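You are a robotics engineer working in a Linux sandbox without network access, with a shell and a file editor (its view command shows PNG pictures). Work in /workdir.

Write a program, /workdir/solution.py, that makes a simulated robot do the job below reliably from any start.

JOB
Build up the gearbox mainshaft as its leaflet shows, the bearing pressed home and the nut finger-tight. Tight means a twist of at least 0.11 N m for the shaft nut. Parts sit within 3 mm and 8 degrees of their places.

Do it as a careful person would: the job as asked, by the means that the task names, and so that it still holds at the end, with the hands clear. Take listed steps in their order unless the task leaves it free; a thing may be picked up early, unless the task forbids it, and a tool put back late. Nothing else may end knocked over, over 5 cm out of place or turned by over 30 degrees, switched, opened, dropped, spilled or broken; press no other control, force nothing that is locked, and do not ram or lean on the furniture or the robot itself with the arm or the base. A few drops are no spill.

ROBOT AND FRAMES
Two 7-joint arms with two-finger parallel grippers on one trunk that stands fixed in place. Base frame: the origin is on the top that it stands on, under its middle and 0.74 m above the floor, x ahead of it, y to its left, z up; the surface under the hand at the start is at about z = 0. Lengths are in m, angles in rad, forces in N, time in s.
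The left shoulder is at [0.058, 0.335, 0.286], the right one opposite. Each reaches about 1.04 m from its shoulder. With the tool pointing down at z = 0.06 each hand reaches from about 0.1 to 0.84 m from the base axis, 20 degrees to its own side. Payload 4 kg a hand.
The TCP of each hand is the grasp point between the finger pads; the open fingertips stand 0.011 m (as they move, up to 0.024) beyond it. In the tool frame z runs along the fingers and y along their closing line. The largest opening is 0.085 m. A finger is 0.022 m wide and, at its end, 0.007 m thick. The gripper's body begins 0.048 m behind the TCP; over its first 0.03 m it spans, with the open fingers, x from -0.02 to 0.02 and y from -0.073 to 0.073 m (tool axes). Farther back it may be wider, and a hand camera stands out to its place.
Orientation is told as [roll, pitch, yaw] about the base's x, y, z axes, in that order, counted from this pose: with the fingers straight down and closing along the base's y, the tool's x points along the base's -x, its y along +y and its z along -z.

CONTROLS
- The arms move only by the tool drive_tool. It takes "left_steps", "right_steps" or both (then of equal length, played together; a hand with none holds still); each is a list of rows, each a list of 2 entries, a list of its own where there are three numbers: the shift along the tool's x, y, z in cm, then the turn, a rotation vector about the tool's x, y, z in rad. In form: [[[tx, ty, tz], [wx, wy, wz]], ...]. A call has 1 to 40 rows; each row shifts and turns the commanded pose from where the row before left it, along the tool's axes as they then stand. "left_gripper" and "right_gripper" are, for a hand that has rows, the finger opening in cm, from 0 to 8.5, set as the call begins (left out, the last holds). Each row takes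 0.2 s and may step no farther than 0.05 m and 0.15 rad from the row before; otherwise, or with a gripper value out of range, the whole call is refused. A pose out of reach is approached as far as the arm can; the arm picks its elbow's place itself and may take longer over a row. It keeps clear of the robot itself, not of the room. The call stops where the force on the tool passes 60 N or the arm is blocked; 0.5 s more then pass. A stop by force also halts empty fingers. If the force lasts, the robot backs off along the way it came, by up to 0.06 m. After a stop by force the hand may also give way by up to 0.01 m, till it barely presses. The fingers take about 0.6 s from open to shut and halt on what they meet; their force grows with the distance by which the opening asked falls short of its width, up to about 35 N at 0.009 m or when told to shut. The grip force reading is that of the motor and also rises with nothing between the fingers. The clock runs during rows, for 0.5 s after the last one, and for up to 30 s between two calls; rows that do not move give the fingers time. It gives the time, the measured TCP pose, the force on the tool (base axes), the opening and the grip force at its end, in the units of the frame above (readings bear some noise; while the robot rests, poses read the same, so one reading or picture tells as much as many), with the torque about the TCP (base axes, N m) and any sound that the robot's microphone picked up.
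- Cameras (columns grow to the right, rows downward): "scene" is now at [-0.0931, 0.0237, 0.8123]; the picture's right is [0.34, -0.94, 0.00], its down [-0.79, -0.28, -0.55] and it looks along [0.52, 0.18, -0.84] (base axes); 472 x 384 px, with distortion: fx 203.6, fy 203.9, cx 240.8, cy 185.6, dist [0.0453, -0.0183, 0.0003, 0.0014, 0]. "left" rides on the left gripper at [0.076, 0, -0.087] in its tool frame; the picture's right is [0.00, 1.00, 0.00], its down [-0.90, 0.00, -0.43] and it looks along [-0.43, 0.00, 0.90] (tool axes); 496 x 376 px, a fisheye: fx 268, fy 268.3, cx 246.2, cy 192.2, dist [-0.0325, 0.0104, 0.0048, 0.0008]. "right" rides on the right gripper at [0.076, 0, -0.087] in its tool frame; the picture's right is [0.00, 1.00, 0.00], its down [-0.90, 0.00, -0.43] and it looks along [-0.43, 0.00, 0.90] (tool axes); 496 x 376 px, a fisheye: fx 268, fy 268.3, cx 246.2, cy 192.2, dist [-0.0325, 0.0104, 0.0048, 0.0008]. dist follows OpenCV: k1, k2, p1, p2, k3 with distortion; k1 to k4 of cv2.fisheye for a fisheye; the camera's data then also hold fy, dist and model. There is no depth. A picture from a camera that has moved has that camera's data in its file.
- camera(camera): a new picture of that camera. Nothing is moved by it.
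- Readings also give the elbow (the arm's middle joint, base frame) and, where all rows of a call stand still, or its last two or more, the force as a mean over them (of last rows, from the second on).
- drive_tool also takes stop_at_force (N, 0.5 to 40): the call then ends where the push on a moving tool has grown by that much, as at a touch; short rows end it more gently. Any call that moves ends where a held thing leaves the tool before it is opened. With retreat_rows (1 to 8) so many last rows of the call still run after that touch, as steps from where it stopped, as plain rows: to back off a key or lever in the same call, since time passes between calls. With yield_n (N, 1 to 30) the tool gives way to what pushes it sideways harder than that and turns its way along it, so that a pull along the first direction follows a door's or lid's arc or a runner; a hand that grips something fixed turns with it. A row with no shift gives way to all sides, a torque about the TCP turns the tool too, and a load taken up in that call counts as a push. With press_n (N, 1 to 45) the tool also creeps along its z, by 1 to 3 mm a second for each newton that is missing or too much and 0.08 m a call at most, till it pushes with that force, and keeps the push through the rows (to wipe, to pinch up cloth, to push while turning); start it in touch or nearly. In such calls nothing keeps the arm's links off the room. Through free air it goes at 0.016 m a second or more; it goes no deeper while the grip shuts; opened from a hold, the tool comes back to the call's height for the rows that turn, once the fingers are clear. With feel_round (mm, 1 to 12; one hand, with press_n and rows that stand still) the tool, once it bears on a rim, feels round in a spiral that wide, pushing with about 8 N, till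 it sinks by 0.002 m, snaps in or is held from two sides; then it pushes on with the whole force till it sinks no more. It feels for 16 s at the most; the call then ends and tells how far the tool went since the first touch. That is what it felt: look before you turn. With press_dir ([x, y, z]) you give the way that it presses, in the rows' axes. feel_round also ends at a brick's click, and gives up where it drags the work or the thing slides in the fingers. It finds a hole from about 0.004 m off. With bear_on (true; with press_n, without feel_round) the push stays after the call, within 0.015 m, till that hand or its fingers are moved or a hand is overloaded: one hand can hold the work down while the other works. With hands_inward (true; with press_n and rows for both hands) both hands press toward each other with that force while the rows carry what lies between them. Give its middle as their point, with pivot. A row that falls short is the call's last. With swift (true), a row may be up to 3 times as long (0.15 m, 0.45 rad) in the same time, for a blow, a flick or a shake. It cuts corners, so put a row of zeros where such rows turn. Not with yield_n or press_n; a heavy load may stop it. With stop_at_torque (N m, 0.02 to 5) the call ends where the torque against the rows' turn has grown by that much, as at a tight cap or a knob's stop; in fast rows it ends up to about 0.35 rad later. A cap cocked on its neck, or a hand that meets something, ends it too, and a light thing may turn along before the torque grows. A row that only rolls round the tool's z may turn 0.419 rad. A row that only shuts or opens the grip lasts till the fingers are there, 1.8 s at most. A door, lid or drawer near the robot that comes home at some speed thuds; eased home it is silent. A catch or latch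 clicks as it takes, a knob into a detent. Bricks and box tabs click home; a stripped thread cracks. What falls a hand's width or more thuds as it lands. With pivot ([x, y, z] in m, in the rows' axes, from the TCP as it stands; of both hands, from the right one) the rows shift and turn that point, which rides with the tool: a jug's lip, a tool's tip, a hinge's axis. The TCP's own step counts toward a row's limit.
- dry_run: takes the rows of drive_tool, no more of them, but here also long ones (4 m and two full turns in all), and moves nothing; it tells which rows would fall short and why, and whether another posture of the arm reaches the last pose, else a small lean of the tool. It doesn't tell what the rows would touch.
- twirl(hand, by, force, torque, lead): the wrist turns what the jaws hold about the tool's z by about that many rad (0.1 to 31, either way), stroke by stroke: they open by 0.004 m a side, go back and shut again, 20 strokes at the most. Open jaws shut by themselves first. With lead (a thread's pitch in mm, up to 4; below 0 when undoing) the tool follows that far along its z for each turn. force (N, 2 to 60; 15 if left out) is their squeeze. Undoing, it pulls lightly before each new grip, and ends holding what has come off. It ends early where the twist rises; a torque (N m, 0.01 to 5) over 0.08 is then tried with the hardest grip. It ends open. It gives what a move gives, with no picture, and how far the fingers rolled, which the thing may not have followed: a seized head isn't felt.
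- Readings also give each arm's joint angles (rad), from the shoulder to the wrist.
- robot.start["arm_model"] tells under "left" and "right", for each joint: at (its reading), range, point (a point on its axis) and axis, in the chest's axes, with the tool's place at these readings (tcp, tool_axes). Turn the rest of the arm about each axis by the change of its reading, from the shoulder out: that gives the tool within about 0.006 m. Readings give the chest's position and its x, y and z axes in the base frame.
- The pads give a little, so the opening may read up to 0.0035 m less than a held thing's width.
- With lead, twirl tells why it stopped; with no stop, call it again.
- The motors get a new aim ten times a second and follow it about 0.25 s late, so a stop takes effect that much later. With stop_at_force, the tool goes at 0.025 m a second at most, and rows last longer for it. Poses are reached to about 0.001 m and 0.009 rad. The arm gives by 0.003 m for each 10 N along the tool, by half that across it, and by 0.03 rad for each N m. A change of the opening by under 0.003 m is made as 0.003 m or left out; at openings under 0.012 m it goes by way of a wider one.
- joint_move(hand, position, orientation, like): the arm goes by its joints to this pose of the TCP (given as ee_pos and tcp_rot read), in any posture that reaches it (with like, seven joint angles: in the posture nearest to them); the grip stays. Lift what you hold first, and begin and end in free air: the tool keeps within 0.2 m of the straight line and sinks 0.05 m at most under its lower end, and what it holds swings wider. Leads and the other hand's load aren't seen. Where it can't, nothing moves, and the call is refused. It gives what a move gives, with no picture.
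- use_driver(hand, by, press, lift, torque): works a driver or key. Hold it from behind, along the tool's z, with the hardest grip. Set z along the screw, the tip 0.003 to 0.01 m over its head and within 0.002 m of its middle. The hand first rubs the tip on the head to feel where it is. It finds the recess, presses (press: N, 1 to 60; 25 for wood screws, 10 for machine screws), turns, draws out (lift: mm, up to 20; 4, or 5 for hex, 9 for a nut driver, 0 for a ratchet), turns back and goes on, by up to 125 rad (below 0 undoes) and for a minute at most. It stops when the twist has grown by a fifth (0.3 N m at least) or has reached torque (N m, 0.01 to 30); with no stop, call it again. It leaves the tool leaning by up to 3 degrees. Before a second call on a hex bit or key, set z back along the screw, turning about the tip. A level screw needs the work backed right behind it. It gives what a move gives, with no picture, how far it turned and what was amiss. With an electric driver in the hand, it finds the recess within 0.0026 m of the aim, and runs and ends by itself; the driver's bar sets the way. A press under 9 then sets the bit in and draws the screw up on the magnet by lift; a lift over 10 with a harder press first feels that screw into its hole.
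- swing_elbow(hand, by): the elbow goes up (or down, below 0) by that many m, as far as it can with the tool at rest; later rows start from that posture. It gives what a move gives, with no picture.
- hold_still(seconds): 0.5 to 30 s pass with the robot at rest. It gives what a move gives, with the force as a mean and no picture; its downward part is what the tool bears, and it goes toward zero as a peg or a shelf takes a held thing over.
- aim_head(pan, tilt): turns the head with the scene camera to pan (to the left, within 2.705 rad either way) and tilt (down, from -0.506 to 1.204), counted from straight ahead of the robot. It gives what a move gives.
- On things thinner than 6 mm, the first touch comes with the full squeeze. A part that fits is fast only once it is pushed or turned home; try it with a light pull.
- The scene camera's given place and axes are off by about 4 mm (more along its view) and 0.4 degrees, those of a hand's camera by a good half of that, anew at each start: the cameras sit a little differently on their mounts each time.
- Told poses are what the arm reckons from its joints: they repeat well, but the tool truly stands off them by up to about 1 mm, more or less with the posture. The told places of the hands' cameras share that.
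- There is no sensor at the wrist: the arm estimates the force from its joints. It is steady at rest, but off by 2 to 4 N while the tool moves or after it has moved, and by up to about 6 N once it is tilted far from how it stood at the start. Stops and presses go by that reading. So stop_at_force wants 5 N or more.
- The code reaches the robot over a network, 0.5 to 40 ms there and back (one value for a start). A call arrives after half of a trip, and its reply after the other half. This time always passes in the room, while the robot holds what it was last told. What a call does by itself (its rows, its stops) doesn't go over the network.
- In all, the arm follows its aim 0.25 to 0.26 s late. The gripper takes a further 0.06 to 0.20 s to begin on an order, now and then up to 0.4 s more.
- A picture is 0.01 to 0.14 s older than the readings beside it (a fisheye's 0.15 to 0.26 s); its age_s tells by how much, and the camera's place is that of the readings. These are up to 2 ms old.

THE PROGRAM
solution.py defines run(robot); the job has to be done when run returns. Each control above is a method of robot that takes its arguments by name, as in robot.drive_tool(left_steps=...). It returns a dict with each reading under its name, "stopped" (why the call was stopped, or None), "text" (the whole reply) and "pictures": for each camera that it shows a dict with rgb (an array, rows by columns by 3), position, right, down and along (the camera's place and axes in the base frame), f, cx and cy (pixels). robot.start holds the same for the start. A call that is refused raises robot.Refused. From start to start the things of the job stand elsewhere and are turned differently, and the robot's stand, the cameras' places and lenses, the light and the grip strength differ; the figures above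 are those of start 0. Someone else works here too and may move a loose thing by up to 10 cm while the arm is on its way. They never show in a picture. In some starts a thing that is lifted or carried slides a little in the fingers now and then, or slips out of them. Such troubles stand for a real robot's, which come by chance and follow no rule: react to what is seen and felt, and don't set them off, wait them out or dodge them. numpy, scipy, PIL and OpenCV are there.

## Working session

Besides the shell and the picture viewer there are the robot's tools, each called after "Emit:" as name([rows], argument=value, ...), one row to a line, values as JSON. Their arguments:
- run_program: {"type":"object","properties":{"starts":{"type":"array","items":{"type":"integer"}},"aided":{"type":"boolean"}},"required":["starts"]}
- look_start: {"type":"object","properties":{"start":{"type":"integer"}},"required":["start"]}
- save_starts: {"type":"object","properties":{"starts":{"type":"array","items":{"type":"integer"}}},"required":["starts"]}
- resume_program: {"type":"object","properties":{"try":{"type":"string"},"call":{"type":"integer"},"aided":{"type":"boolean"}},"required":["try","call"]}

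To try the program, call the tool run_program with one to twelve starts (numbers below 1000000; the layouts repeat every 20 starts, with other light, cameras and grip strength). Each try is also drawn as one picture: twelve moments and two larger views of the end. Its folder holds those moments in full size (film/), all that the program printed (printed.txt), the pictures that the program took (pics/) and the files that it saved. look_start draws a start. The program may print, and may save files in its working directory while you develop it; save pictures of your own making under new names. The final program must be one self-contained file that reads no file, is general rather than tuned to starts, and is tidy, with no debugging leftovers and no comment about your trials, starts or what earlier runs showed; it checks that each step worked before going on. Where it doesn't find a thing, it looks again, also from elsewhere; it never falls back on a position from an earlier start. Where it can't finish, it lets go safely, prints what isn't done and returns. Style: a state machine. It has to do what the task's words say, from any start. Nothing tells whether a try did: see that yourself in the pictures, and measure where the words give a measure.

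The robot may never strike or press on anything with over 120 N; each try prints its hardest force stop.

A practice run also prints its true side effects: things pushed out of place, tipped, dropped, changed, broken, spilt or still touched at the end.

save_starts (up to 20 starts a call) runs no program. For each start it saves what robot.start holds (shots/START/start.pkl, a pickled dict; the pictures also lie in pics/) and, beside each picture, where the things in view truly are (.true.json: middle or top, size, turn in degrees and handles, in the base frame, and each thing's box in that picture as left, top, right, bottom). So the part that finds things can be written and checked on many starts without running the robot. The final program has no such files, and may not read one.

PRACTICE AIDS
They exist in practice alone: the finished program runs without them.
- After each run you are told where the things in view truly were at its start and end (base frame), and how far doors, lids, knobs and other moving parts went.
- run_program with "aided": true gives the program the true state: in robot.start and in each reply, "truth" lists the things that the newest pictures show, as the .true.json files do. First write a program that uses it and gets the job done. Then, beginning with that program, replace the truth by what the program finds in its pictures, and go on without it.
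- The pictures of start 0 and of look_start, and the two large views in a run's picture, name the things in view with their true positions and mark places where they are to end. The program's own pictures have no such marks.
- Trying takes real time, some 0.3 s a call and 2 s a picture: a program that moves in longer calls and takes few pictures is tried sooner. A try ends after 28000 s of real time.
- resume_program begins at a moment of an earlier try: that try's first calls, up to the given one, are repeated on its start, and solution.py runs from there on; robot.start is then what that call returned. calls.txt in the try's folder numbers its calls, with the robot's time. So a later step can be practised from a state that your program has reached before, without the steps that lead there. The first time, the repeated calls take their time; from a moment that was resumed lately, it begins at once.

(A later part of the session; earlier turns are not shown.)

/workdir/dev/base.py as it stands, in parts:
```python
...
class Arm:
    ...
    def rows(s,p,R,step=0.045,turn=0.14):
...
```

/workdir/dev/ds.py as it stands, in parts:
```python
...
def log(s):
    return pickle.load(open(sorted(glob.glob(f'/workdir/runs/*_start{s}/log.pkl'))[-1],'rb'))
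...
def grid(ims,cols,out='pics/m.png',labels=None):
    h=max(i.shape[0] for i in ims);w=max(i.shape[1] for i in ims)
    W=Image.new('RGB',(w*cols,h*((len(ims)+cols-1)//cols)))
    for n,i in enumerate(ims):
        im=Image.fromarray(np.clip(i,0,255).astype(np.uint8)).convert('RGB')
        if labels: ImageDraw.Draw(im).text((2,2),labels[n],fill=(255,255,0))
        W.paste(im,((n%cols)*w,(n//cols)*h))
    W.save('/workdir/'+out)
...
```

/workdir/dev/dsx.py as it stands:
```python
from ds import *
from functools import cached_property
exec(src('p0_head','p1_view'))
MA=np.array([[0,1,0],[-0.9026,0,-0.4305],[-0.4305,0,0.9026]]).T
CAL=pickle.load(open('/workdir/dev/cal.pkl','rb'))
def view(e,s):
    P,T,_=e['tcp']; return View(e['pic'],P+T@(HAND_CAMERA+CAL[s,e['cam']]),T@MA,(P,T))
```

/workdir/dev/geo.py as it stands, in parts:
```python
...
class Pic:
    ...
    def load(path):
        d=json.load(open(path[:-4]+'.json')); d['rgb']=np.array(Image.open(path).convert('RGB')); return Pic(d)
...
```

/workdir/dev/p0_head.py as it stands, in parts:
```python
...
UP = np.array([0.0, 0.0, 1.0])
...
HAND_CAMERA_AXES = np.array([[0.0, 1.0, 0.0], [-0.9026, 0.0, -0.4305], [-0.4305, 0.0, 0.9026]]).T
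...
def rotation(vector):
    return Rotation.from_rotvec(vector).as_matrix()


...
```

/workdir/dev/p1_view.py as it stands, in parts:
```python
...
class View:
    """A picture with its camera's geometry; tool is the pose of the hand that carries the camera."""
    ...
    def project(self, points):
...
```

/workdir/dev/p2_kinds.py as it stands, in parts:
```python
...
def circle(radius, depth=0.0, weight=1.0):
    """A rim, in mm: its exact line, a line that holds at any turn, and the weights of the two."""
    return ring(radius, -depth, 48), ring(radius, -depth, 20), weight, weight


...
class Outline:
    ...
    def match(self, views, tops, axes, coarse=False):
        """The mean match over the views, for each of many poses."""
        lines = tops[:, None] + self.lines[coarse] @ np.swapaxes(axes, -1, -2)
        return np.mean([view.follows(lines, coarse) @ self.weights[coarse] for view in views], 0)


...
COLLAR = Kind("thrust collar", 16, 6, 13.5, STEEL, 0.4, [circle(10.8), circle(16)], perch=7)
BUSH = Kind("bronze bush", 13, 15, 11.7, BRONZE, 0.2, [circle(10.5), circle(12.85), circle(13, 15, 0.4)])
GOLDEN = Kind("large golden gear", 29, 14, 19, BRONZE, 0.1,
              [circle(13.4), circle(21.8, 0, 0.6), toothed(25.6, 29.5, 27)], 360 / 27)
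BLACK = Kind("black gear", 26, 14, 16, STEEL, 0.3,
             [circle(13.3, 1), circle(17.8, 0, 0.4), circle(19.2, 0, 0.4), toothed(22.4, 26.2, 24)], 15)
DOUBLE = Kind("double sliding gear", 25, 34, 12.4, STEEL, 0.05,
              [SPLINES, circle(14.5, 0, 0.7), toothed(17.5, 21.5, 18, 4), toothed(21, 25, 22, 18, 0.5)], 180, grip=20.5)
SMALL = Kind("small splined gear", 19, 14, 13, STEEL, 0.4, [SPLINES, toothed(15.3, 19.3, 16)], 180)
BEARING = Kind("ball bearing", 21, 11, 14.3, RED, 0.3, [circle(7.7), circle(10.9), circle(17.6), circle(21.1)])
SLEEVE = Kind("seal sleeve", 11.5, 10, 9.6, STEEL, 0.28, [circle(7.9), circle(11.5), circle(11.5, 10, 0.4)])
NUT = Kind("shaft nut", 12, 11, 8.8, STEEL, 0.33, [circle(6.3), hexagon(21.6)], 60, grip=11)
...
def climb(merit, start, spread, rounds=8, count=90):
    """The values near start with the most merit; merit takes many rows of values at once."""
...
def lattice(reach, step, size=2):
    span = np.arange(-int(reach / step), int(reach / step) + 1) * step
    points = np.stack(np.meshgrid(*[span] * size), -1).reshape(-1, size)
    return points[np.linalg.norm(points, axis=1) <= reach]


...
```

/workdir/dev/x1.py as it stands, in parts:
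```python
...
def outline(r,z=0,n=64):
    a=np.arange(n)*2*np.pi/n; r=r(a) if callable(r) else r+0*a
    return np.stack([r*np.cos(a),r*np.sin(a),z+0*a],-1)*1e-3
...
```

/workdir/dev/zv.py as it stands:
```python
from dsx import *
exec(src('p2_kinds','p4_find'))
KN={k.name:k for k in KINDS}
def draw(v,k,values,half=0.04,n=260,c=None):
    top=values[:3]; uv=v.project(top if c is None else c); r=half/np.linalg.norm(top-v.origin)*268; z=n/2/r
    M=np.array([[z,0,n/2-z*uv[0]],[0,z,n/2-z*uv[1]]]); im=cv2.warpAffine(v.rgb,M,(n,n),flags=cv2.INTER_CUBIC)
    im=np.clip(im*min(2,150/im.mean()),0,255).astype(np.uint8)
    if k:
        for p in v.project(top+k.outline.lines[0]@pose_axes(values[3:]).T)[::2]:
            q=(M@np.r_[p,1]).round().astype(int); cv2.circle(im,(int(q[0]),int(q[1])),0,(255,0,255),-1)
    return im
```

View /workdir/start0/pics/000_scene.png

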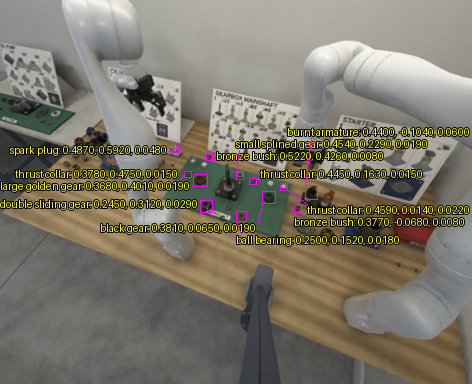

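```bash
cd /workdir; tail -75 runs/017_start2/debug.txt | cut -c1-260; cd dev; cat > a1.py <<'E'
from ds import *
L=log(2)
A=[e for e in L if e['state']=='aim']
print(len(A))
grid([e['pic']['rgb'] for e in A[0:8]],4)
E
python3 a1.py
```

```text
[9 thrust collar] aim t=656 real=490 pic=80
     tip [-0.296  0.825  0.11 ] 0.42
     true in hand - believed [ 1.2  0.7 -0.7] tilt 0 turn err -30
[9 thrust collar] thread t=660 real=494 pic=82
     foot at 152.7 of 154.0 off [-0.21  -0.225  0.   ] [0. 0. 0.] 0.0
[9 thrust collar] release t=666 real=499 pic=82
[9 thrust collar] check t=667 real=500 pic=82
     TRUE foot 0.154 of 0.154 OK [0.365, 0.0, 0.157] 0
[10 ball bearing] choose t=670 real=502 pic=83
     candidates [0.5]
[10 ball bearing] inspect t=670 real=507 pic=83
     grasp right [0.108 0.052 0.025] heading 0.52 tilt -0.2 lean 0.2 cost 4.3
     look merit 0.63 [0.109 0.052 0.004] tilt 0 err [-1.  -0.5 -1.6] true tilt 0
[10 ball bearing] approach t=680 real=512 pic=84
     grasp right [0.109 0.052 0.022] heading 0.52 tilt 0.0 lean 0.0 cost 1.9
     hover merit 0.59 [0.109 0.052 0.006] tilt 0 err [-0.9 -0.2  0.5] true tilt 0
     grasp right [0.109 0.052 0.024] heading 0.52 tilt 0.0 lean 0.0 cost 1.8
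[10 ball bearing] take t=687 real=516 pic=85
     closed 0.042 off [ 0.216 -0.231 -0.517] hold [-0.1 -0.  11.7] 0.002
[10 ball bearing] aim t=696 real=520 pic=85
     tip [-1.3  1.2 -1. ] 0.42
     true in hand - believed [ 0.6 -0.1  1.3] tilt 0 turn err 6
[10 ball bearing] thread t=700 real=523 pic=87
     foot at 164.8 of 163.0 off [ 0.505 -0.358 -0.   ] [0. 0. 0.] 0.0
[10 ball bearing] release t=706 real=528 pic=87
[10 ball bearing] press t=707 real=530 pic=87
     ! [0.363 0.002 0.197]  ['heard: snap']
     pressed 35 [-0.226  0.642  0.534]
     ! [0.363 0.002 0.197] stopped in row 2 (right hand): the held thing left the tool; the commanded pose is now the measured one []
[10 ball bearing] check t=717 real=544 pic=87
     TRUE foot 0.162 of 0.162 OK [0.365, 0.0, 0.167] 0
[11 seal sleeve] choose t=719 real=546 pic=88
     candidates [0.5, 0.48, 0.19, 0.18, 0.17, 0.17]
[11 seal sleeve] inspect t=719 real=552 pic=88
     grasp right [0.268 0.149 0.04 ] heading 0.0 tilt 0.0 lean 0.0 cost 1.8
     look merit 0.7 [0.267 0.149 0.019] tilt 0 err [-1.4  0.2  1.6] true tilt 0
[11 seal sleeve] approach t=728 real=557 pic=89
     grasp right [0.267 0.149 0.039] heading 0.0 tilt 0.0 lean 0.0 cost 1.8
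     hover merit 0.65 [0.267 0.149 0.017] tilt 0 err [-1.3  0.2 -0.4] true tilt 0
     grasp right [0.267 0.149 0.037] heading 0.0 tilt 0.0 lean 0.0 cost 1.8
[11 seal sleeve] take t=731 real=560 pic=90
     closed 0.023 off [0.3 1.  0.4] hold [-0.3  0.  15.5] 0.0
[11 seal sleeve] aim t=739 real=563 pic=90
     tip [-0.517  0.639 -0.452] 0.49
     true in hand - believed [ 0.8  0.3 -0.3] tilt 0 turn err 8
[11 seal sleeve] thread t=743 real=567 pic=92
     foot at 180.2 of 173.0 off [ 0.054  0.361 -0.003] [0. 0. 0.] 0.0
     foot at 181.0 of 173.0 off [ 0.554  0.222 -0.001] [0.001 0.001 0.   ] 0.0
     foot at 173.2 of 173.0 off [ 0.354 -0.678 -0.   ] [-0.001  0.001  0.   ] 0.0
[11 seal sleeve] release t=757 real=578 pic=92
[11 seal sleeve] check t=758 real=580 pic=92
     TRUE foot 0.173 of 0.173 OK [0.365, 0.0, 0.178] 0
[12 shaft nut] choose t=762 real=582 pic=93
     candidates [0.68, 0.24, 0.23, 0.23, 0.21, 0.21]
[12 shaft nut] inspect t=762 real=588 pic=93
     grasp right [0.484 0.048 0.037] heading 1.21 tilt 0.0 lean 0.0 cost 1.6
     look merit 0.5 [0.483 0.046 0.013] tilt 0 err [-1.1  0.3 -5.2] true tilt 0
[12 shaft nut] approach t=771 real=594 pic=94
     grasp right [0.483 0.046 0.036] heading 1.2 tilt 0.0 lean 0.0 cost 2.7
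     hover merit 0.59 [0.482 0.046 0.016] tilt 0 err [-1.7  0.1 -2. ] true tilt 0
     grasp right [0.482 0.046 0.038] heading 1.19 tilt 0.0 lean 0.0 cost 2.0
[12 shaft nut] take t=779 real=597 pic=95
     closed 0.022 off [-0.389  0.053  0.202] hold [ 0.1  0.  16.3] -0.002
[12 shaft nut] aim t=788 real=601 pic=95
     tip [-0.2  1.8  4.5] 0.5
     true in hand - believed [ 1.4  0.4 -1.5] tilt 0 turn err 0
[12 shaft nut] thread t=792 real=606 pic=97
     foot at 190.0 of 192.0 off [-0.032  0.189 -0.001] [0. 0. 0.] 0.0
[12 shaft nut] tighten t=796 real=608 pic=97
     twirl 5.1 None ['fingers rolled: 15.533']
     twirl 8.7 None ['fingers rolled: 12.566']
     twirl 13.5 the twist at the wrist rose to the torque asked for ['fingers rolled: 12.113']
[12 shaft nut] check t=995 real=894 pic=97
     TRUE foot 0.183 of 0.183 OK [0.365, 0.0, 0.188] 0
[13 shaft nut] finish t=999 real=896 pic=98
26
```

View /workdir/pics/m.png

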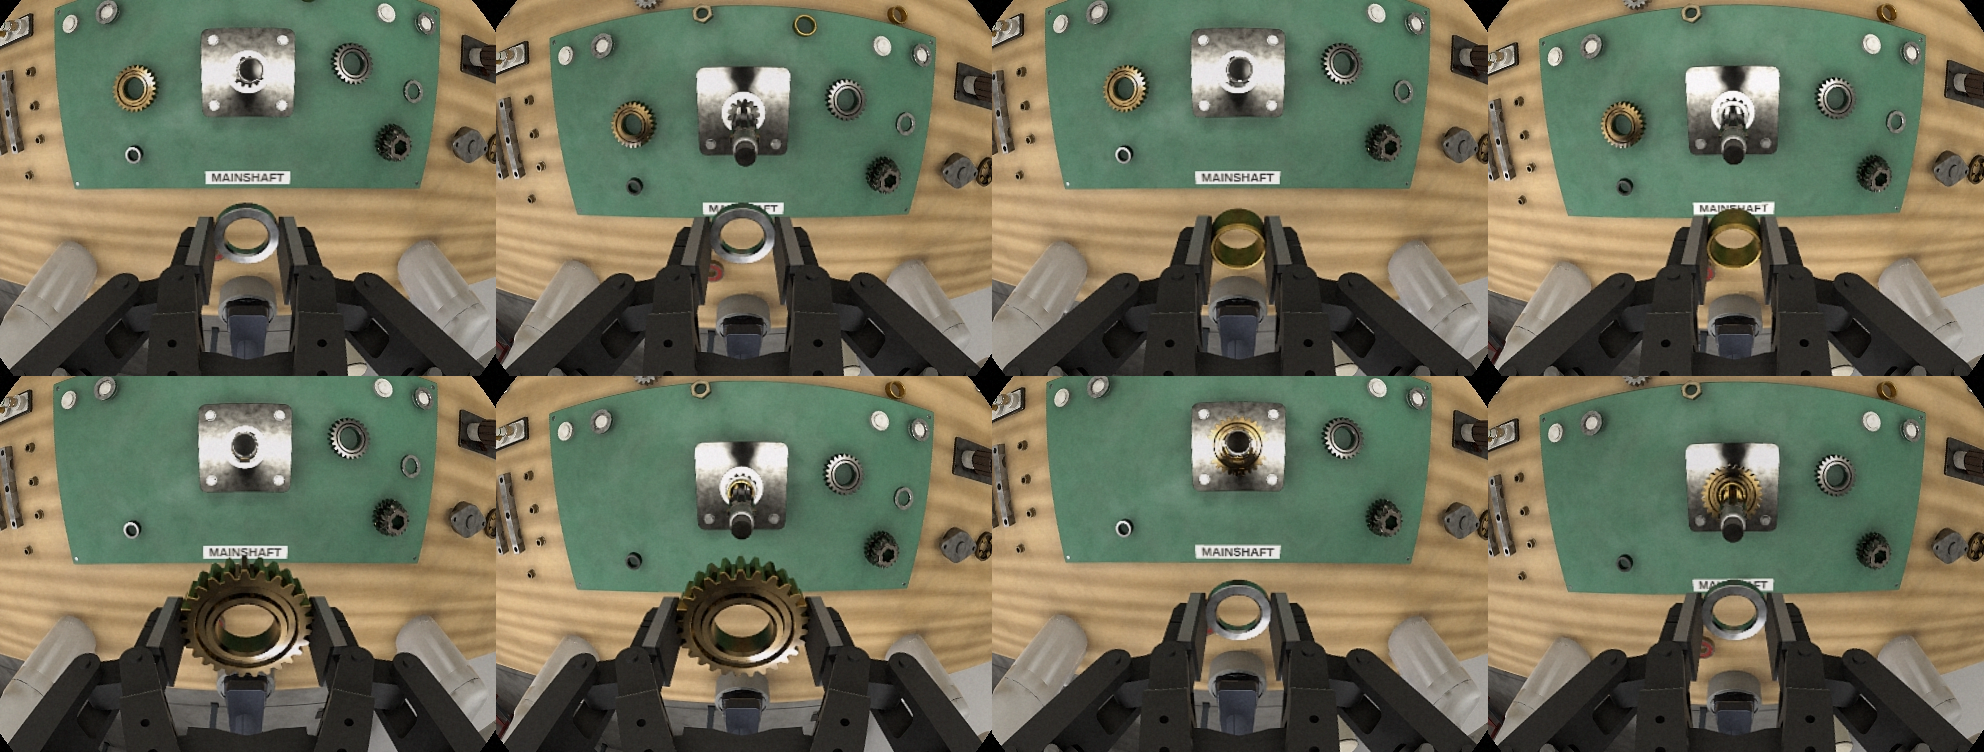

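```bash
cd /workdir/dev; cat > a1.py <<'E'
from ds import *
L=log(2)
A=[e for e in L if e['state']=='check']
print(len(A))
grid([cv2.resize(e['pic']['rgb'][100:300,170:330],None,fx=2,fy=2,interpolation=cv2.INTER_CUBIC) for e in A],5)
E
python3 a1.py
```

```text
13
```

View /workdir/pics/m.png

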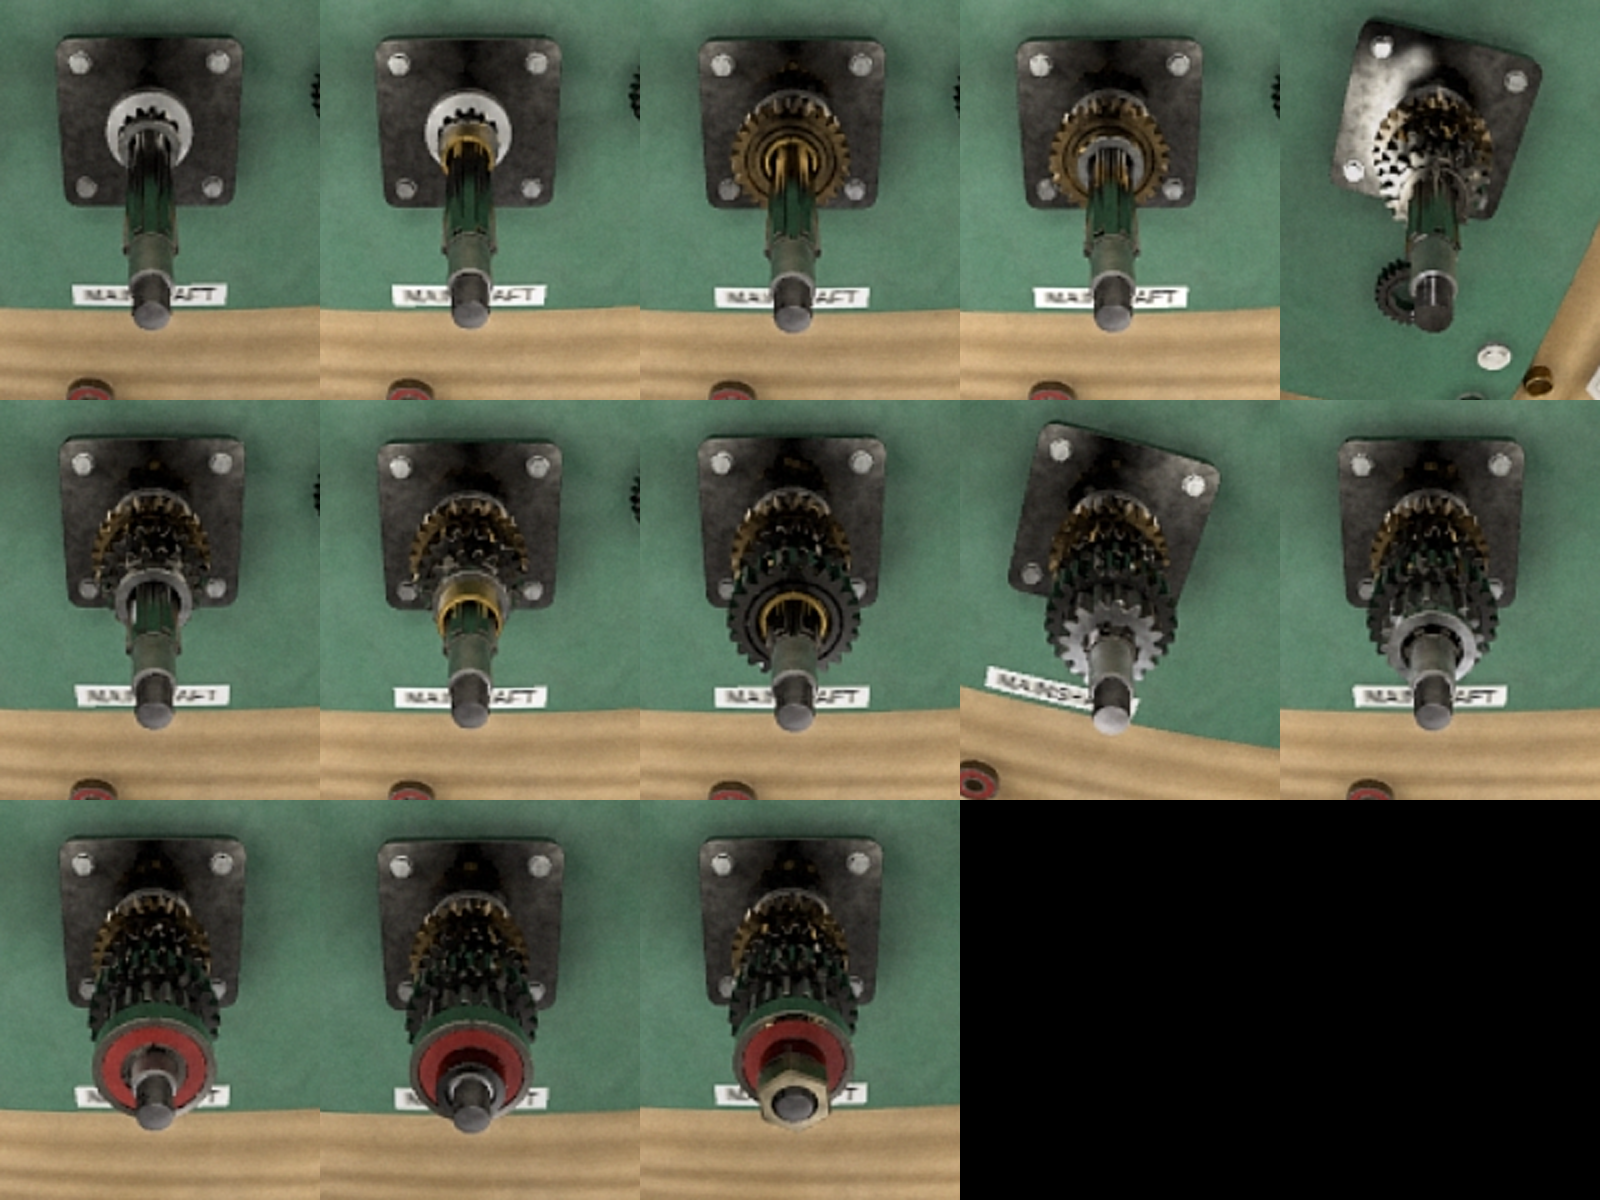

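```bash
cd /workdir; ls runs | tr '\n' ' '; echo; cat dev/t_nut2.py; grep -l -i "rolled" runs/*/printed.txt; for f in $(grep -l -i "rolled" runs/*/printed.txt); do echo == $f; cut -c1-330 $f | head -40; done; tail -12 runs/017_start2/calls.txt | cut -c1-200
```

```text
002_start1 003_start3 004_start3 005_start3 006_start0 007_start0 008_start2 009_start2 010_start2 011_start20 011_start21 011_start22 011_start23 012_start41 012_start43 013_start40 013_start44 013_start45 013_start46 013_start47 013_start48 013_start49 013_start50 013_start51 014_start42 014_start52 014_start53 014_start54 014_start55 014_start56 014_start57 014_start58 014_start59 015_start1 016_start2 017_start2 
S=np.array([0.365,0.0,0])
def stack(robot,A,tag,n=1):
    r=robot.camera(camera=A.side); LOG.append((tag,A.reply,r))
    L=[t for t in r['truth'] if np.hypot(t['centre'][0]-S[0],t['centre'][1]-S[1])<0.03]
    for t in sorted(L,key=lambda t:t['foot_top_z'][0])[-n:]+[t for t in L if t['name']=='gearbox mainshaft']: print('     true',tag,t['name'],t['centre'],t['yaw'],t['tilt'],t['foot_top_z'])
def run(robot):
    A=Arm(robot,'left')
    A.move(A.position+[0.0012,0,-0.002])
    A.move(np.r_[A.aim[:2],0.21],step=0.002,stop_at_force=6); show(A,'touch'); stack(robot,A,'touch')

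    def roll(by,sink=0,step=0.41,**kw):
        n=int(np.ceil(abs(by)/step))
        poses=[(A.aim-UP*sink*i/n,A.aim_axes@rotation([0,0,by*i/n])) for i in range(1,n+1)]
        return A.drive(poses,**kw)
    A.aim_axes=tool_axes(split_axes(A.axes)[0])
    roll(np.pi); show(A,'first')
    total=np.pi
    for k in range(6):
        A.grip(0.034)
        roll(-5*np.pi/3); show(A,'back')
        A.move(A.aim-UP*(0.00125+(0.002 if k==0 else 0)),opening=0.0,rest=2); show(A,'grip')
        if k<3: roll(5*np.pi/3)
        else: roll(5*np.pi/3,stop_at_torque=0.15)
        show(A,'turn'); total+=5*np.pi/3
        stack(robot,A,'turn')
    A.grip(0.034); roll(-5*np.pi/3); A.grip(0.0)
    for k in range(22):
        roll(0.2 if k<8 else 0.12,rest=1); print(k,round(A.roll,3),A.reply['left_torque'],A.opening,[l for l in A.reply['text'].split('\n') if 'heard' in l])
        if k%3==0: stack(robot,A,'turn')
        if abs(A.reply['left_torque'][2])>0.8: break
    stack(robot,A,'turn')
    A.grip(0.034); show(A,'open'); stack(robot,A,'turn')
    dump()
runs/009_start2/printed.txt
== runs/009_start2/printed.txt
touch      l t=453.1 p=[365.5   0.1 217. ] err=[ 0.2 -0.   0. ] rerr=[ 0.    -0.001  0.001] F=[-0.5  0.3  0.7] Tz=0.11 gap=0.0221 roll=1.00 stopped in row 7 (left hand): the force on the tool changed by as much as was asked; the commanded pose now lies on the row's line, as far along as the tool got 
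     true touch shaft nut [0.365, 0.0, 0.197] 60.0 0 [0.192, 0.203]
     true touch gearbox mainshaft [0.365, 0.0, 0.104] -90.0 0 [0.012, 0.196]
press      l t=454.8 p=[365.4   0.1 217. ] err=[0.1 0.  0. ] rerr=[-0.002 -0.002  0.001] F=[0.8 1.4 6.5] Tz=0.1 gap=0.0221 roll=1.00  
     true press shaft nut [0.365, 0.0, 0.197] 60.0 0 [0.192, 0.203]
     true press gearbox mainshaft [0.365, 0.0, 0.104] -90.0 0 [0.012, 0.196]
twirl      l t=463.9 p=[365.    0.4 213.3] err=[-0.3  0.3 -3.7] rerr=[ 0.006  0.    -3.136] F=[-0.8 -0.3 -1.4] Tz=0.16 gap=0.034 roll=-1.80  ['fingers rolled: 3.142', 'strokes: 2']
     true twirl shaft nut [0.365, 0.0, 0.197] -120.0 0 [0.191, 0.202]
     true twirl gearbox mainshaft [0.365, 0.0, 0.104] -90.0 0 [0.012, 0.196]
twirl      l t=494.6 p=[365.3   0.2 211.6] err=[-0.   0.1 -5.4] rerr=[ 0.013 -0.003 -3.141] F=[-0.8  0.1 -0.9] Tz=0.03 gap=0.034 roll=-1.86  ['fingers rolled: 6.283', 'strokes: 3']
     true twirl shaft nut [0.365, 0.0, 0.195] -120.0 0 [0.19, 0.201]
     true twirl gearbox mainshaft [0.365, 0.0, 0.104] -90.0 0 [0.012, 0.196]
twirl      l t=525.9 p=[365.8   0.2 210.3] err=[ 0.5  0.1 -6.7] rerr=[ 0.008 -0.011 -3.136] F=[-0.4 -0.3 -1.7] Tz=0.05 gap=0.034 roll=-1.88  ['fingers rolled: 6.283', 'strokes: 3']
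     true twirl shaft nut [0.365, 0.0, 0.194] -120.0 0 [0.188, 0.199]
     true twirl gearbox mainshaft [0.365, 0.0, 0.104] -90.0 0 [0.012, 0.196]
twirl      l t=557.0 p=[365.9   0.3 208.9] err=[ 0.6  0.2 -8.1] rerr=[ 0.021 -0.03  -3.13 ] F=[-0.9 -0.3 -1.2] Tz=-0.02 gap=0.034 roll=-1.89  ['fingers rolled: 6.283', 'strokes: 3']
     true twirl shaft nut [0.365, 0.0, 0.192] -120.0 0 [0.187, 0.198]
     true twirl gearbox mainshaft [0.365, 0.0, 0.104] -90.0 0 [0.012, 0.196]
twirl      l t=626.4 p=[365.    0.6 205.5] err=[ -0.3   0.5 -11.5] rerr=[-0.003  0.037  2.842] F=[-1.  -0.4 -1. ] Tz=0.13 gap=0.0343 roll=-2.15  ['fingers rolled: 13.806', 'strokes: 6']
     true twirl shaft nut [0.365, 0.0, 0.189] 163.0 0 [0.183, 0.194]
     true twirl gearbox mainshaft [0.365, 0.0, 0.104] -90.0 0 [0.012, 0.196]
twirl      l t=650.2 p=[365.3   0.4 205.2] err=[ -0.    0.3 -11.8] rerr=[-0.017 -0.02  -1.691] F=[-0.7 -0.7 -0.3] Tz=0.01 gap=0.0343 roll=-0.66 the twist at the wrist rose to the torque asked for ['fingers rolled: 1.274', 'strokes: 3', 'stopped: the twist at the wrist rose to the torque asked for']
     true twirl shaft nut [0.365, 0.0, 0.189] 82.0 0 [0.183, 0.194]
     true twirl gearbox mainshaft [0.365, 0.0, 0.104] -90.0 0 [0.012, 0.196]
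585 792.5 s camera
586 793.8 s drive_tool
587 794.9 s drive_tool
588 796.0 s drive_tool
589 860.4 s twirl
590 919.8 s twirl
591 994.0 s twirl
592 995.1 s drive_tool
593 997.5 s drive_tool
594 998.9 s drive_tool
595 998.9 s camera
596 1003.8 s drive_tool
```

```bash
cd /workdir/dev; export OMP_NUM_THREADS=1 OPENBLAS_NUM_THREADS=1; cat > a2.py <<'E'
from zv import *
exec(src('p5_plan'))
L=log(2)
A=[e for e in L if e['state']=='aim']
ims=[]
for e0,e in zip(A[::2],A[1::2]):
    name,top,tilt,turn=e['hold']; k=KN[name]
    views=[View(x['pic'],x['eye'],HAND_CAMERA_AXES) for x in (e0,e)]
    def ax(rows): return np.swapaxes(np.diag([1.,-1,-1])@rotation(rows[:,3:4]*[0,1,0]),1,2)@rotation(rows[:,4:5]*UP)
    f=lambda rows,c=False:k.outline.match(views,rows[:,:3],ax(rows),c)
    st=np.r_[top,tilt,turn]
    t=min([t for t in e['truth'] if t['name']==name],key=lambda t:np.linalg.norm(t['centre']-e['tcp'][0]))
    tt=e['tcp'][1].T@(np.array(t['centre'])+UP*k.height/2-e['tcp'][0])
    p=0.05*bool(k.period)
    r1,m1=climb(f,st,[.0007,.0004,0,0,p]); r2,m2=climb(f,r1,[.0005,.0003,.0008,0,p/2]); r3,m3=climb(f,r2,[.0005,.0003,.0008,.04,p/2])
    print(f'{name:20s} m0 {f(st[None])[0]:.2f} true',(1000*(tt-top)).round(1),'| xy',(1000*(r1-st)[:2]).round(1),f'{m1:.2f} | xyz',(1000*(r2-st)[:3]).round(1),f'{m2:.2f} | all',(1000*(r3-st)[:3]).round(1),np.degrees(r3-st)[3:].round(1),f'{m3:.2f}')
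    v=views[0]; n=300; uv=v.project(top); z=n/2/(0.036/0.125*268); M=np.array([[z,0,n/2-z*uv[0]],[0,z,n/2-z*uv[1]]]); im=np.clip(1.5*cv2.warpAffine(v.rgb,M,(n,n),flags=cv2.INTER_CUBIC),0,255).astype(np.uint8)
    for p in v.project(r2[:3]+k.outline.lines[0]@ax(r2[None])[0].T)[::2]:
        q=(M@np.r_[p,1]).round().astype(int); cv2.circle(im,(int(q[0]),int(q[1])),0,(255,0,255),-1)
    ims.append(im)
grid(ims,5)
E
python3 a2.py
```

```text
thrust collar        m0 0.50 true [0.6 0.2 0.7] | xy [0.6 0.5] 0.56 | xyz [0.3 0.4 0.4] 0.57 | all [-2.3 -0.1  3.7] [6.1 0. ] 0.62
bronze bush          m0 0.32 true [ 1.   0.5 -0.8] | xy [-1.1 -0.6] 0.35 | xyz [-3.1 -0.6  4.2] 0.44 | all [-3.  -0.6  4. ] [-0.4  0. ] 0.44
large golden gear    m0 0.36 true [ 0.1  0.2 -0.3] | xy [-0.2 -0. ] 0.40 | xyz [-0.7 -0.   0.7] 0.42 | all [-0.5 -0.   0.6] [-0.5 -0.9] 0.42
thrust collar        m0 0.34 true [-0.1 -0.2 -0.5] | xy [-1.6  0. ] 0.58 | xyz [-1.9  0.   0.4] 0.59 | all [-2.3 -0.2  1.6] [4.3 0. ] 0.64
double sliding gear  m0 0.19 true [-0.2 -0.2  0.1] | xy [-0.7  0. ] 0.38 | xyz [-0.2 -0.  -0.8] 0.39 | all [-0.2 -0.  -0.7] [ 0.5 -0. ] 0.39
thrust collar        m0 0.34 true [0.5 0.7 0.2] | xy [-1.5 -0.1] 0.56 | xyz [ 0.4 -0.3 -2.1] 0.58 | all [-2.2 -0.   1.6] [4. 0.] 0.60
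bronze bush          m0 0.31 true [ 0.1  0.6 -0.5] | xy [-1.   1.4] 0.37 | xyz [ 1.   1.4 -2.8] 0.38 | all [ 1.5  1.1 -3.3] [-2.4  0. ] 0.39
black gear           m0 0.31 true [-0.5  0.1  0.6] | xy [-0.9 -0. ] 0.61 | xyz [-0.5 -0.  -0.5] 0.62 | all [-0.5 -0.  -0.5] [0.  0.1] 0.62
small splined gear   m0 0.03 true [-0.2  0.7 -0.8] | xy [-1.4 -0.1] 0.64 | xyz [-0.1 -0.  -1.6] 0.71 | all [-0.3 -0.1 -1.5] [ 0.8 -0. ] 0.71
thrust collar        m0 0.42 true [ 1.2  0.7 -0.7] | xy [-0.5 -0. ] 0.55 | xyz [ 0.8  0.4 -2. ] 0.60 | all [ 0.7  0.5 -1.8] [0.1 0. ] 0.60
ball bearing         m0 0.54 true [ 0.5 -0.1  1.3] | xy [0.3 0. ] 0.59 | xyz [ 0.5  0.  -0.3] 0.59 | all [ 0.1 -0.   0.3] [0.9 0. ] 0.60
seal sleeve          m0 0.43 true [ 0.8  0.3 -0.3] | xy [-0.5 -0.1] 0.54 | xyz [ 0.5 -0.1 -1.5] 0.56 | all [-0.3 -0.1 -0.4] [2.7 0. ] 0.60
shaft nut            m0 0.39 true [ 1.4  0.4 -1.5] | xy [-0.5 -0.1] 0.47 | xyz [ 0.  -0.1 -0.7] 0.48 | all [-1.8 -0.2  1.9] [ 4.3 -6.9] 0.49
```

View /workdir/pics/m.png

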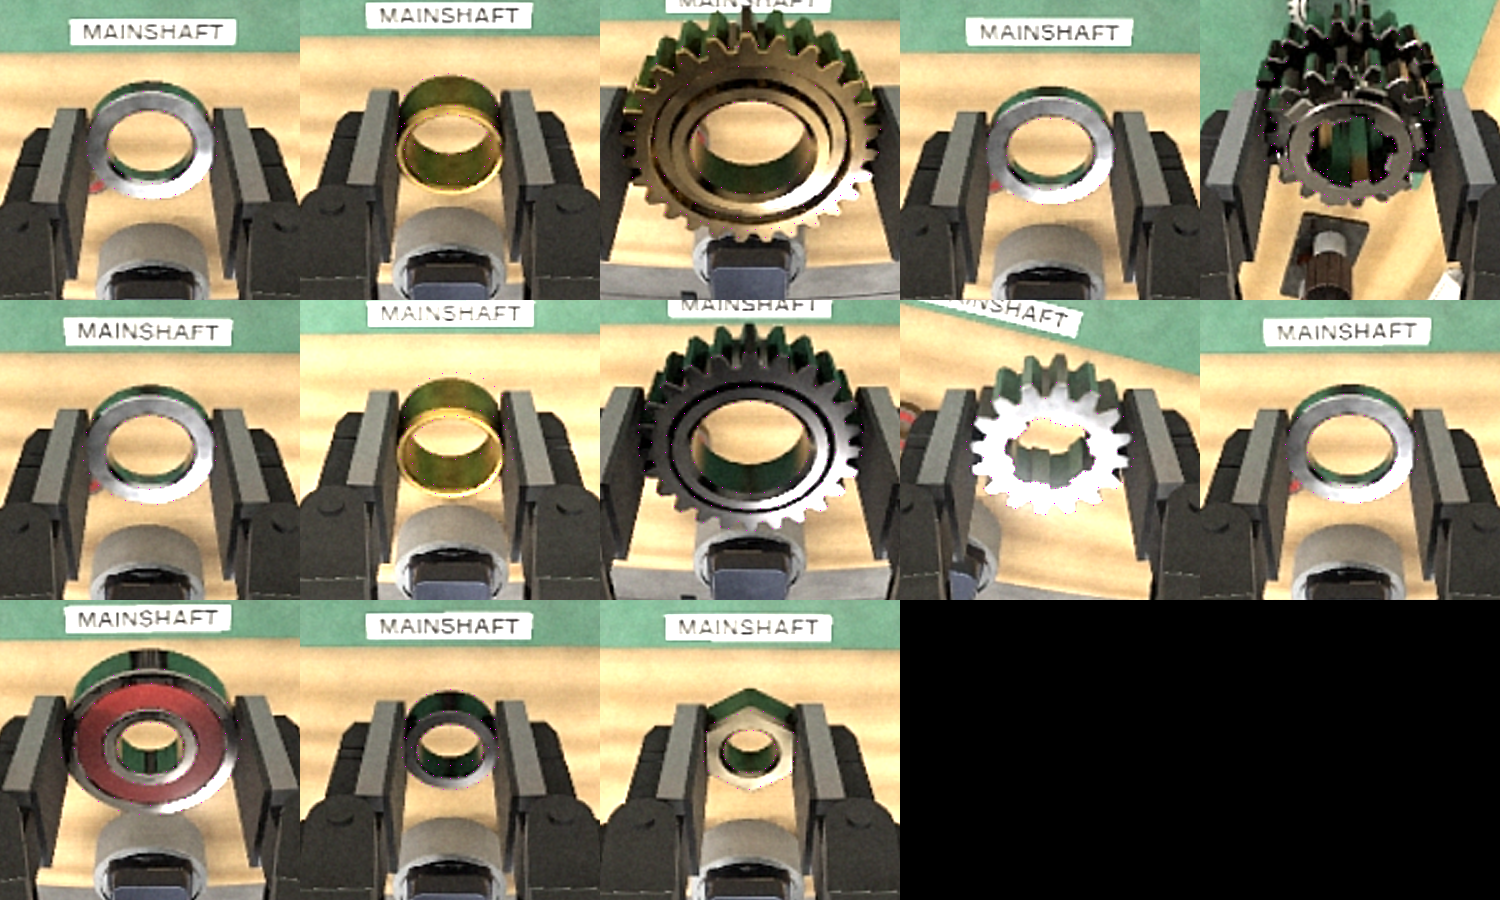

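```bash
cd /workdir; cut -c1-170 runs/010_start2/printed.txt | grep -v mainshaft | tail -50; cat runs/017_start2/printed.txt; cd dev; python3 - <<'E'
import pickle,numpy as np
C=pickle.load(open('cal.pkl','rb'))
for k,v in list(C.items())[:4]: print(k,v)
from ds import *
L=log(2); print([t for t in L[-1]['truth'] if 'nut' in t['name'] or 'mainshaft' in t['name']])
E
```

```text
     true turn shaft nut [0.365, 0.0, 0.194] 0.0 0 [0.189, 0.2]
back       l t=485.9 p=[365.1   0.1 212.9] err=[-0.2 -0.   0.4] rerr=[ 0.003 -0.004  0.005] F=[-0.6 -0.6 -0.8] Tz=0.04 gap=0.034 roll=2.04  
grip       l t=487.0 p=[365.1   0.1 211.5] err=[-0.2 -0.   0.3] rerr=[ 0.002 -0.003 -0.   ] F=[-1.1 -2.   0.4] Tz=0.01 gap=0.0221 roll=2.03  
turn       l t=492.1 p=[365.3   0.2 209.9] err=[-0.   0.1 -1.3] rerr=[-0.003 -0.002  0.002] F=[ 2.1 -2.3 -2.9] Tz=-0.04 gap=0.0221 roll=-1.45  
     true turn shaft nut [0.365, 0.0, 0.193] 60.0 0 [0.187, 0.198]
back       l t=498.4 p=[364.4  -0.9 210.7] err=[-0.9 -1.  -0.5] rerr=[ 0.004 -0.006  0.005] F=[-0.2 -0.4 -0.2] Tz=0.0 gap=0.034 roll=2.04  
grip       l t=499.4 p=[364.8   0.5 210.4] err=[-0.5  0.4  0.4] rerr=[ 0.004 -0.006  0.005] F=[-0.6  1.   1.8] Tz=0.03 gap=0.0221 roll=2.04  
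turn       l t=505.7 p=[364.9   0.2 209.2] err=[-0.4  0.1 -0.8] rerr=[-0.004 -0.004 -0.   ] F=[-0.6 -0.8 -2.6] Tz=0.04 gap=0.0221 roll=-1.44  
     true turn shaft nut [0.365, 0.0, 0.192] 120.0 0 [0.186, 0.197]
back       l t=511.9 p=[364.8  -0.4 210.1] err=[-0.5 -0.5  0.1] rerr=[ 0.003 -0.004  0.005] F=[-0.6 -0.1 -0.9] Tz=0.13 gap=0.034 roll=2.09  
grip       l t=513.0 p=[365.3  -0.3 208.8] err=[-0.  -0.4  0.1] rerr=[ 0.004 -0.006  0.005] F=[ 0.9 -0.1 -0.8] Tz=0.01 gap=0.0221 roll=2.09  
turn       l t=520.0 p=[365.3   0.1 207.2] err=[-0.  -0.  -1.5] rerr=[-0.002 -0.005 -0.   ] F=[ 2.1 -0.4 -2.1] Tz=0.01 gap=0.0221 roll=-1.48  
     true turn shaft nut [0.365, 0.0, 0.19] 180.0 0 [0.185, 0.196]
back       l t=526.3 p=[364.6  -0.  208.1] err=[-0.7 -0.1 -0.6] rerr=[ 0.003 -0.001  0.005] F=[ 0.1 -0.2 -1.6] Tz=-0.03 gap=0.034 roll=2.04  
grip       l t=527.4 p=[365.2   0.1 208.4] err=[-0.1 -0.   0.9] rerr=[ 0.004 -0.002  0.005] F=[-0.2 -0.2  1.3] Tz=-0.03 gap=0.0221 roll=2.04  
turn       l t=529.0 p=[365.5  -0.  208.1] err=[0. 0. 0.] rerr=[0. 0. 0.] F=[ 0.1 -0.8 -0.1] Tz=0.1 gap=0.0221 roll=1.36 stopped in row 4 (left hand): the torque grew by 
     true turn shaft nut [0.365, 0.0, 0.19] 112.0 0 [0.185, 0.196]
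0 2.897 [0.09, -0.07, 0.06] 0.0248 []
     true turn shaft nut [0.365, 0.0, 0.19] 101.0 0 [0.185, 0.196]
1 2.747 [-0.03, -0.33, 0.05] 0.0248 []
2 2.587 [-0.21, 0.0, 0.09] 0.0248 []
3 2.409 [-0.12, -0.04, -0.04] 0.0248 []
     true turn shaft nut [0.365, 0.0, 0.19] 67.0 0 [0.184, 0.195]
4 2.229 [0.04, 0.02, -0.06] 0.0248 []
5 2.044 [-0.24, 0.0, -0.01] 0.0248 []
6 1.864 [-0.05, 0.02, -0.04] 0.0248 []
     true turn shaft nut [0.365, 0.0, 0.19] 33.0 0 [0.184, 0.195]
7 1.691 [0.05, -0.14, 0.01] 0.0248 []
8 1.574 [0.02, -0.05, -0.05] 0.0248 []
9 1.475 [-0.21, -0.05, -0.01] 0.0248 []
     true turn shaft nut [0.365, 0.0, 0.19] 8.0 0 [0.184, 0.195]
10 1.372 [-0.09, -0.04, -0.05] 0.0248 []
11 1.26 [0.01, -0.11, 0.04] 0.0248 []
12 1.155 [0.04, 0.15, -0.07] 0.0248 []
     true turn shaft nut [0.365, 0.0, 0.19] -12.0 0 [0.184, 0.195]
13 1.052 [0.05, 0.14, -0.03] 0.0248 []
14 0.953 [0.0, 0.1, 0.04] 0.0248 []
15 0.843 [-0.18, 0.06, 0.06] 0.0248 []
     true turn shaft nut [0.365, 0.0, 0.19] -33.0 0 [0.184, 0.195]
16 0.742 [-0.1, 0.02, 0.06] 0.0248 []
17 0.642 [-0.05, -0.12, 0.01] 0.0248 []
18 0.532 [-0.07, -0.08, 0.12] 0.0248 []
     true turn shaft nut [0.365, 0.0, 0.189] -53.0 0 [0.184, 0.195]
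19 0.435 [0.05, 0.07, -0.03] 0.0248 []
20 0.33 [0.07, 0.04, 0.07] 0.0248 []
21 0.237 [0.21, 0.01, 0.06] 0.0248 []
     true turn shaft nut [0.365, 0.0, 0.189] -73.0 0 [0.184, 0.195]
     true turn shaft nut [0.365, 0.0, 0.189] -73.0 0 [0.184, 0.195]
open       l t=555.5 p=[365.1   1.  207.9] err=[-0.1  0.2  0.4] rerr=[ 0.003  0.002 -0.01 ] F=[-0.5 -1.4 -0.4] Tz=0.01 gap=0.0337 roll=0.24  
     true turn shaft nut [0.365, 0.0, 0.189] -73.0 0 [0.184, 0.195]
solution.py:895: RuntimeWarning: invalid value encountered in arccos
  say("grasp", self.arm.side, positions[i], "heading", round(split_axes(axes[i])[0], 2), "tilt", round(tilts[i], 2), "lean", round(np.arccos(-axes[i][2, 2]), 2), "cost", round(costs[i], 1))  #DBG
bronze bush: its pose stays unsure
bronze bush: its pose stays unsure
bronze bush: its pose stays unsure
bronze bush: its pose stays unsure
bronze bush: its pose stays unsure
The mainshaft is built up.
(40, 'left') [-0.0011 -0.0021 -0.003 ]
(40, 'right') [-0.0032 -0.0004 -0.001 ]
(41, 'left') [ 0.0031  0.0015 -0.001 ]
(41, 'right') [-0.0007  0.0032  0.001 ]
[{'name': 'shaft nut', 'centre': [0.365, 0.0, 0.188], 'size': [0.025, 0.022, 0.011], 'yaw': 67.0, 'tilt': 0, 'foot_top_z': [0.183, 0.194]}, {'name': 'gearbox mainshaft', 'centre': [0.365, 0.0, 0.104], 'size': [0.104, 0.104, 0.184], 'yaw': -90.0, 'tilt': 0, 'foot_top_z': [0.012, 0.196]}, {'name': 'mainshaft leaflet', 'centre': [0.657, 0.003, 0.133], 'size': [0.42, 0.193, 0.265], 'yaw': -90.0, 'tilt': 0, 'foot_top_z': [0.0, 0.265]}]
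```

```bash
cd /workdir/dev; export OMP_NUM_THREADS=1 OPENBLAS_NUM_THREADS=1; cat > a3.py <<'E'
from zv import *
STEPS = ((COLLAR, 0.058), (BUSH, 0.064), (GOLDEN, 0.064), (COLLAR, 0.079), (DOUBLE, 0.085), (COLLAR, 0.119),
         (BUSH, 0.125), (BLACK, 0.125), (SMALL, 0.140), (COLLAR, 0.154), (BEARING, 0.162), (SLEEVE, 0.173), (NUT, 0.183))
L=log(2)
A=[e for e in L if e['state']=='check']
def vw(e): P,T,_=e['tcp']; return View(e['pic'],P+T@e['eye'],T@HAND_CAMERA_AXES,(P,T))
def profile(k,v,shaft):
    zs=np.arange(0.055,0.2,0.001); out=[]
    turns=np.arange(0,k.period,min(k.period/6,0.05)) if k.period else [0]
    for z in zs:
        rows=np.array([[*d,t] for d in lattice(0.001,0.001) for t in turns])
        tops=np.c_[shaft[:2]+rows[:,:2],np.full(len(rows),z+k.height)]
        out.append(k.outline.match([v],tops,rotation(rows[:,2:]*UP)).max())
    return zs,np.array(out)
for i,e in enumerate(A):
    k,seat=STEPS[i]; sh=np.r_[e['shaft'][:2],0.196]
    zs,p=profile(k,vw(e),sh); near=np.abs(zs-seat)<0.0035; hi=zs>seat+0.0045
    s=f'{k.name:20s} at {p[near].max():.2f} ({1000*(zs[near][p[near].argmax()]-seat):+.0f})  higher {p[hi].max():.2f} ({1000*(zs[hi][p[hi].argmax()]-seat):+.0f})'
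    if i: zs,q=profile(k,vw(A[i-1]),sh); s+=f'  absent {q[near].max():.2f}'
    print(s)
E
python3 a3.py
```

```text
thrust collar        at 0.32 (-2)  higher 0.15 (+5)
bronze bush          at 0.20 (-1)  higher 0.11 (+5)  absent 0.04
large golden gear    at 0.28 (+2)  higher 0.27 (+5)  absent 0.10
thrust collar        at 0.35 (+0)  higher 0.26 (+5)  absent 0.26
double sliding gear  at 0.19 (-3)  higher 0.10 (+67)  absent 0.00
thrust collar        at 0.42 (+0)  higher 0.16 (+6)  absent 0.13
bronze bush          at 0.32 (+3)  higher 0.33 (+5)  absent 0.16
black gear           at 0.46 (-1)  higher 0.23 (+6)  absent 0.10
small splined gear   at 0.38 (+0)  higher 0.17 (+5)  absent 0.13
thrust collar        at 0.45 (+0)  higher 0.12 (+7)  absent 0.12
ball bearing         at 0.35 (-2)  higher 0.17 (+9)  absent 0.05
seal sleeve          at 0.39 (+0)  higher 0.26 (+6)  absent 0.22
shaft nut            at 0.45 (+0)  higher 0.26 (+5)  absent 0.19
```

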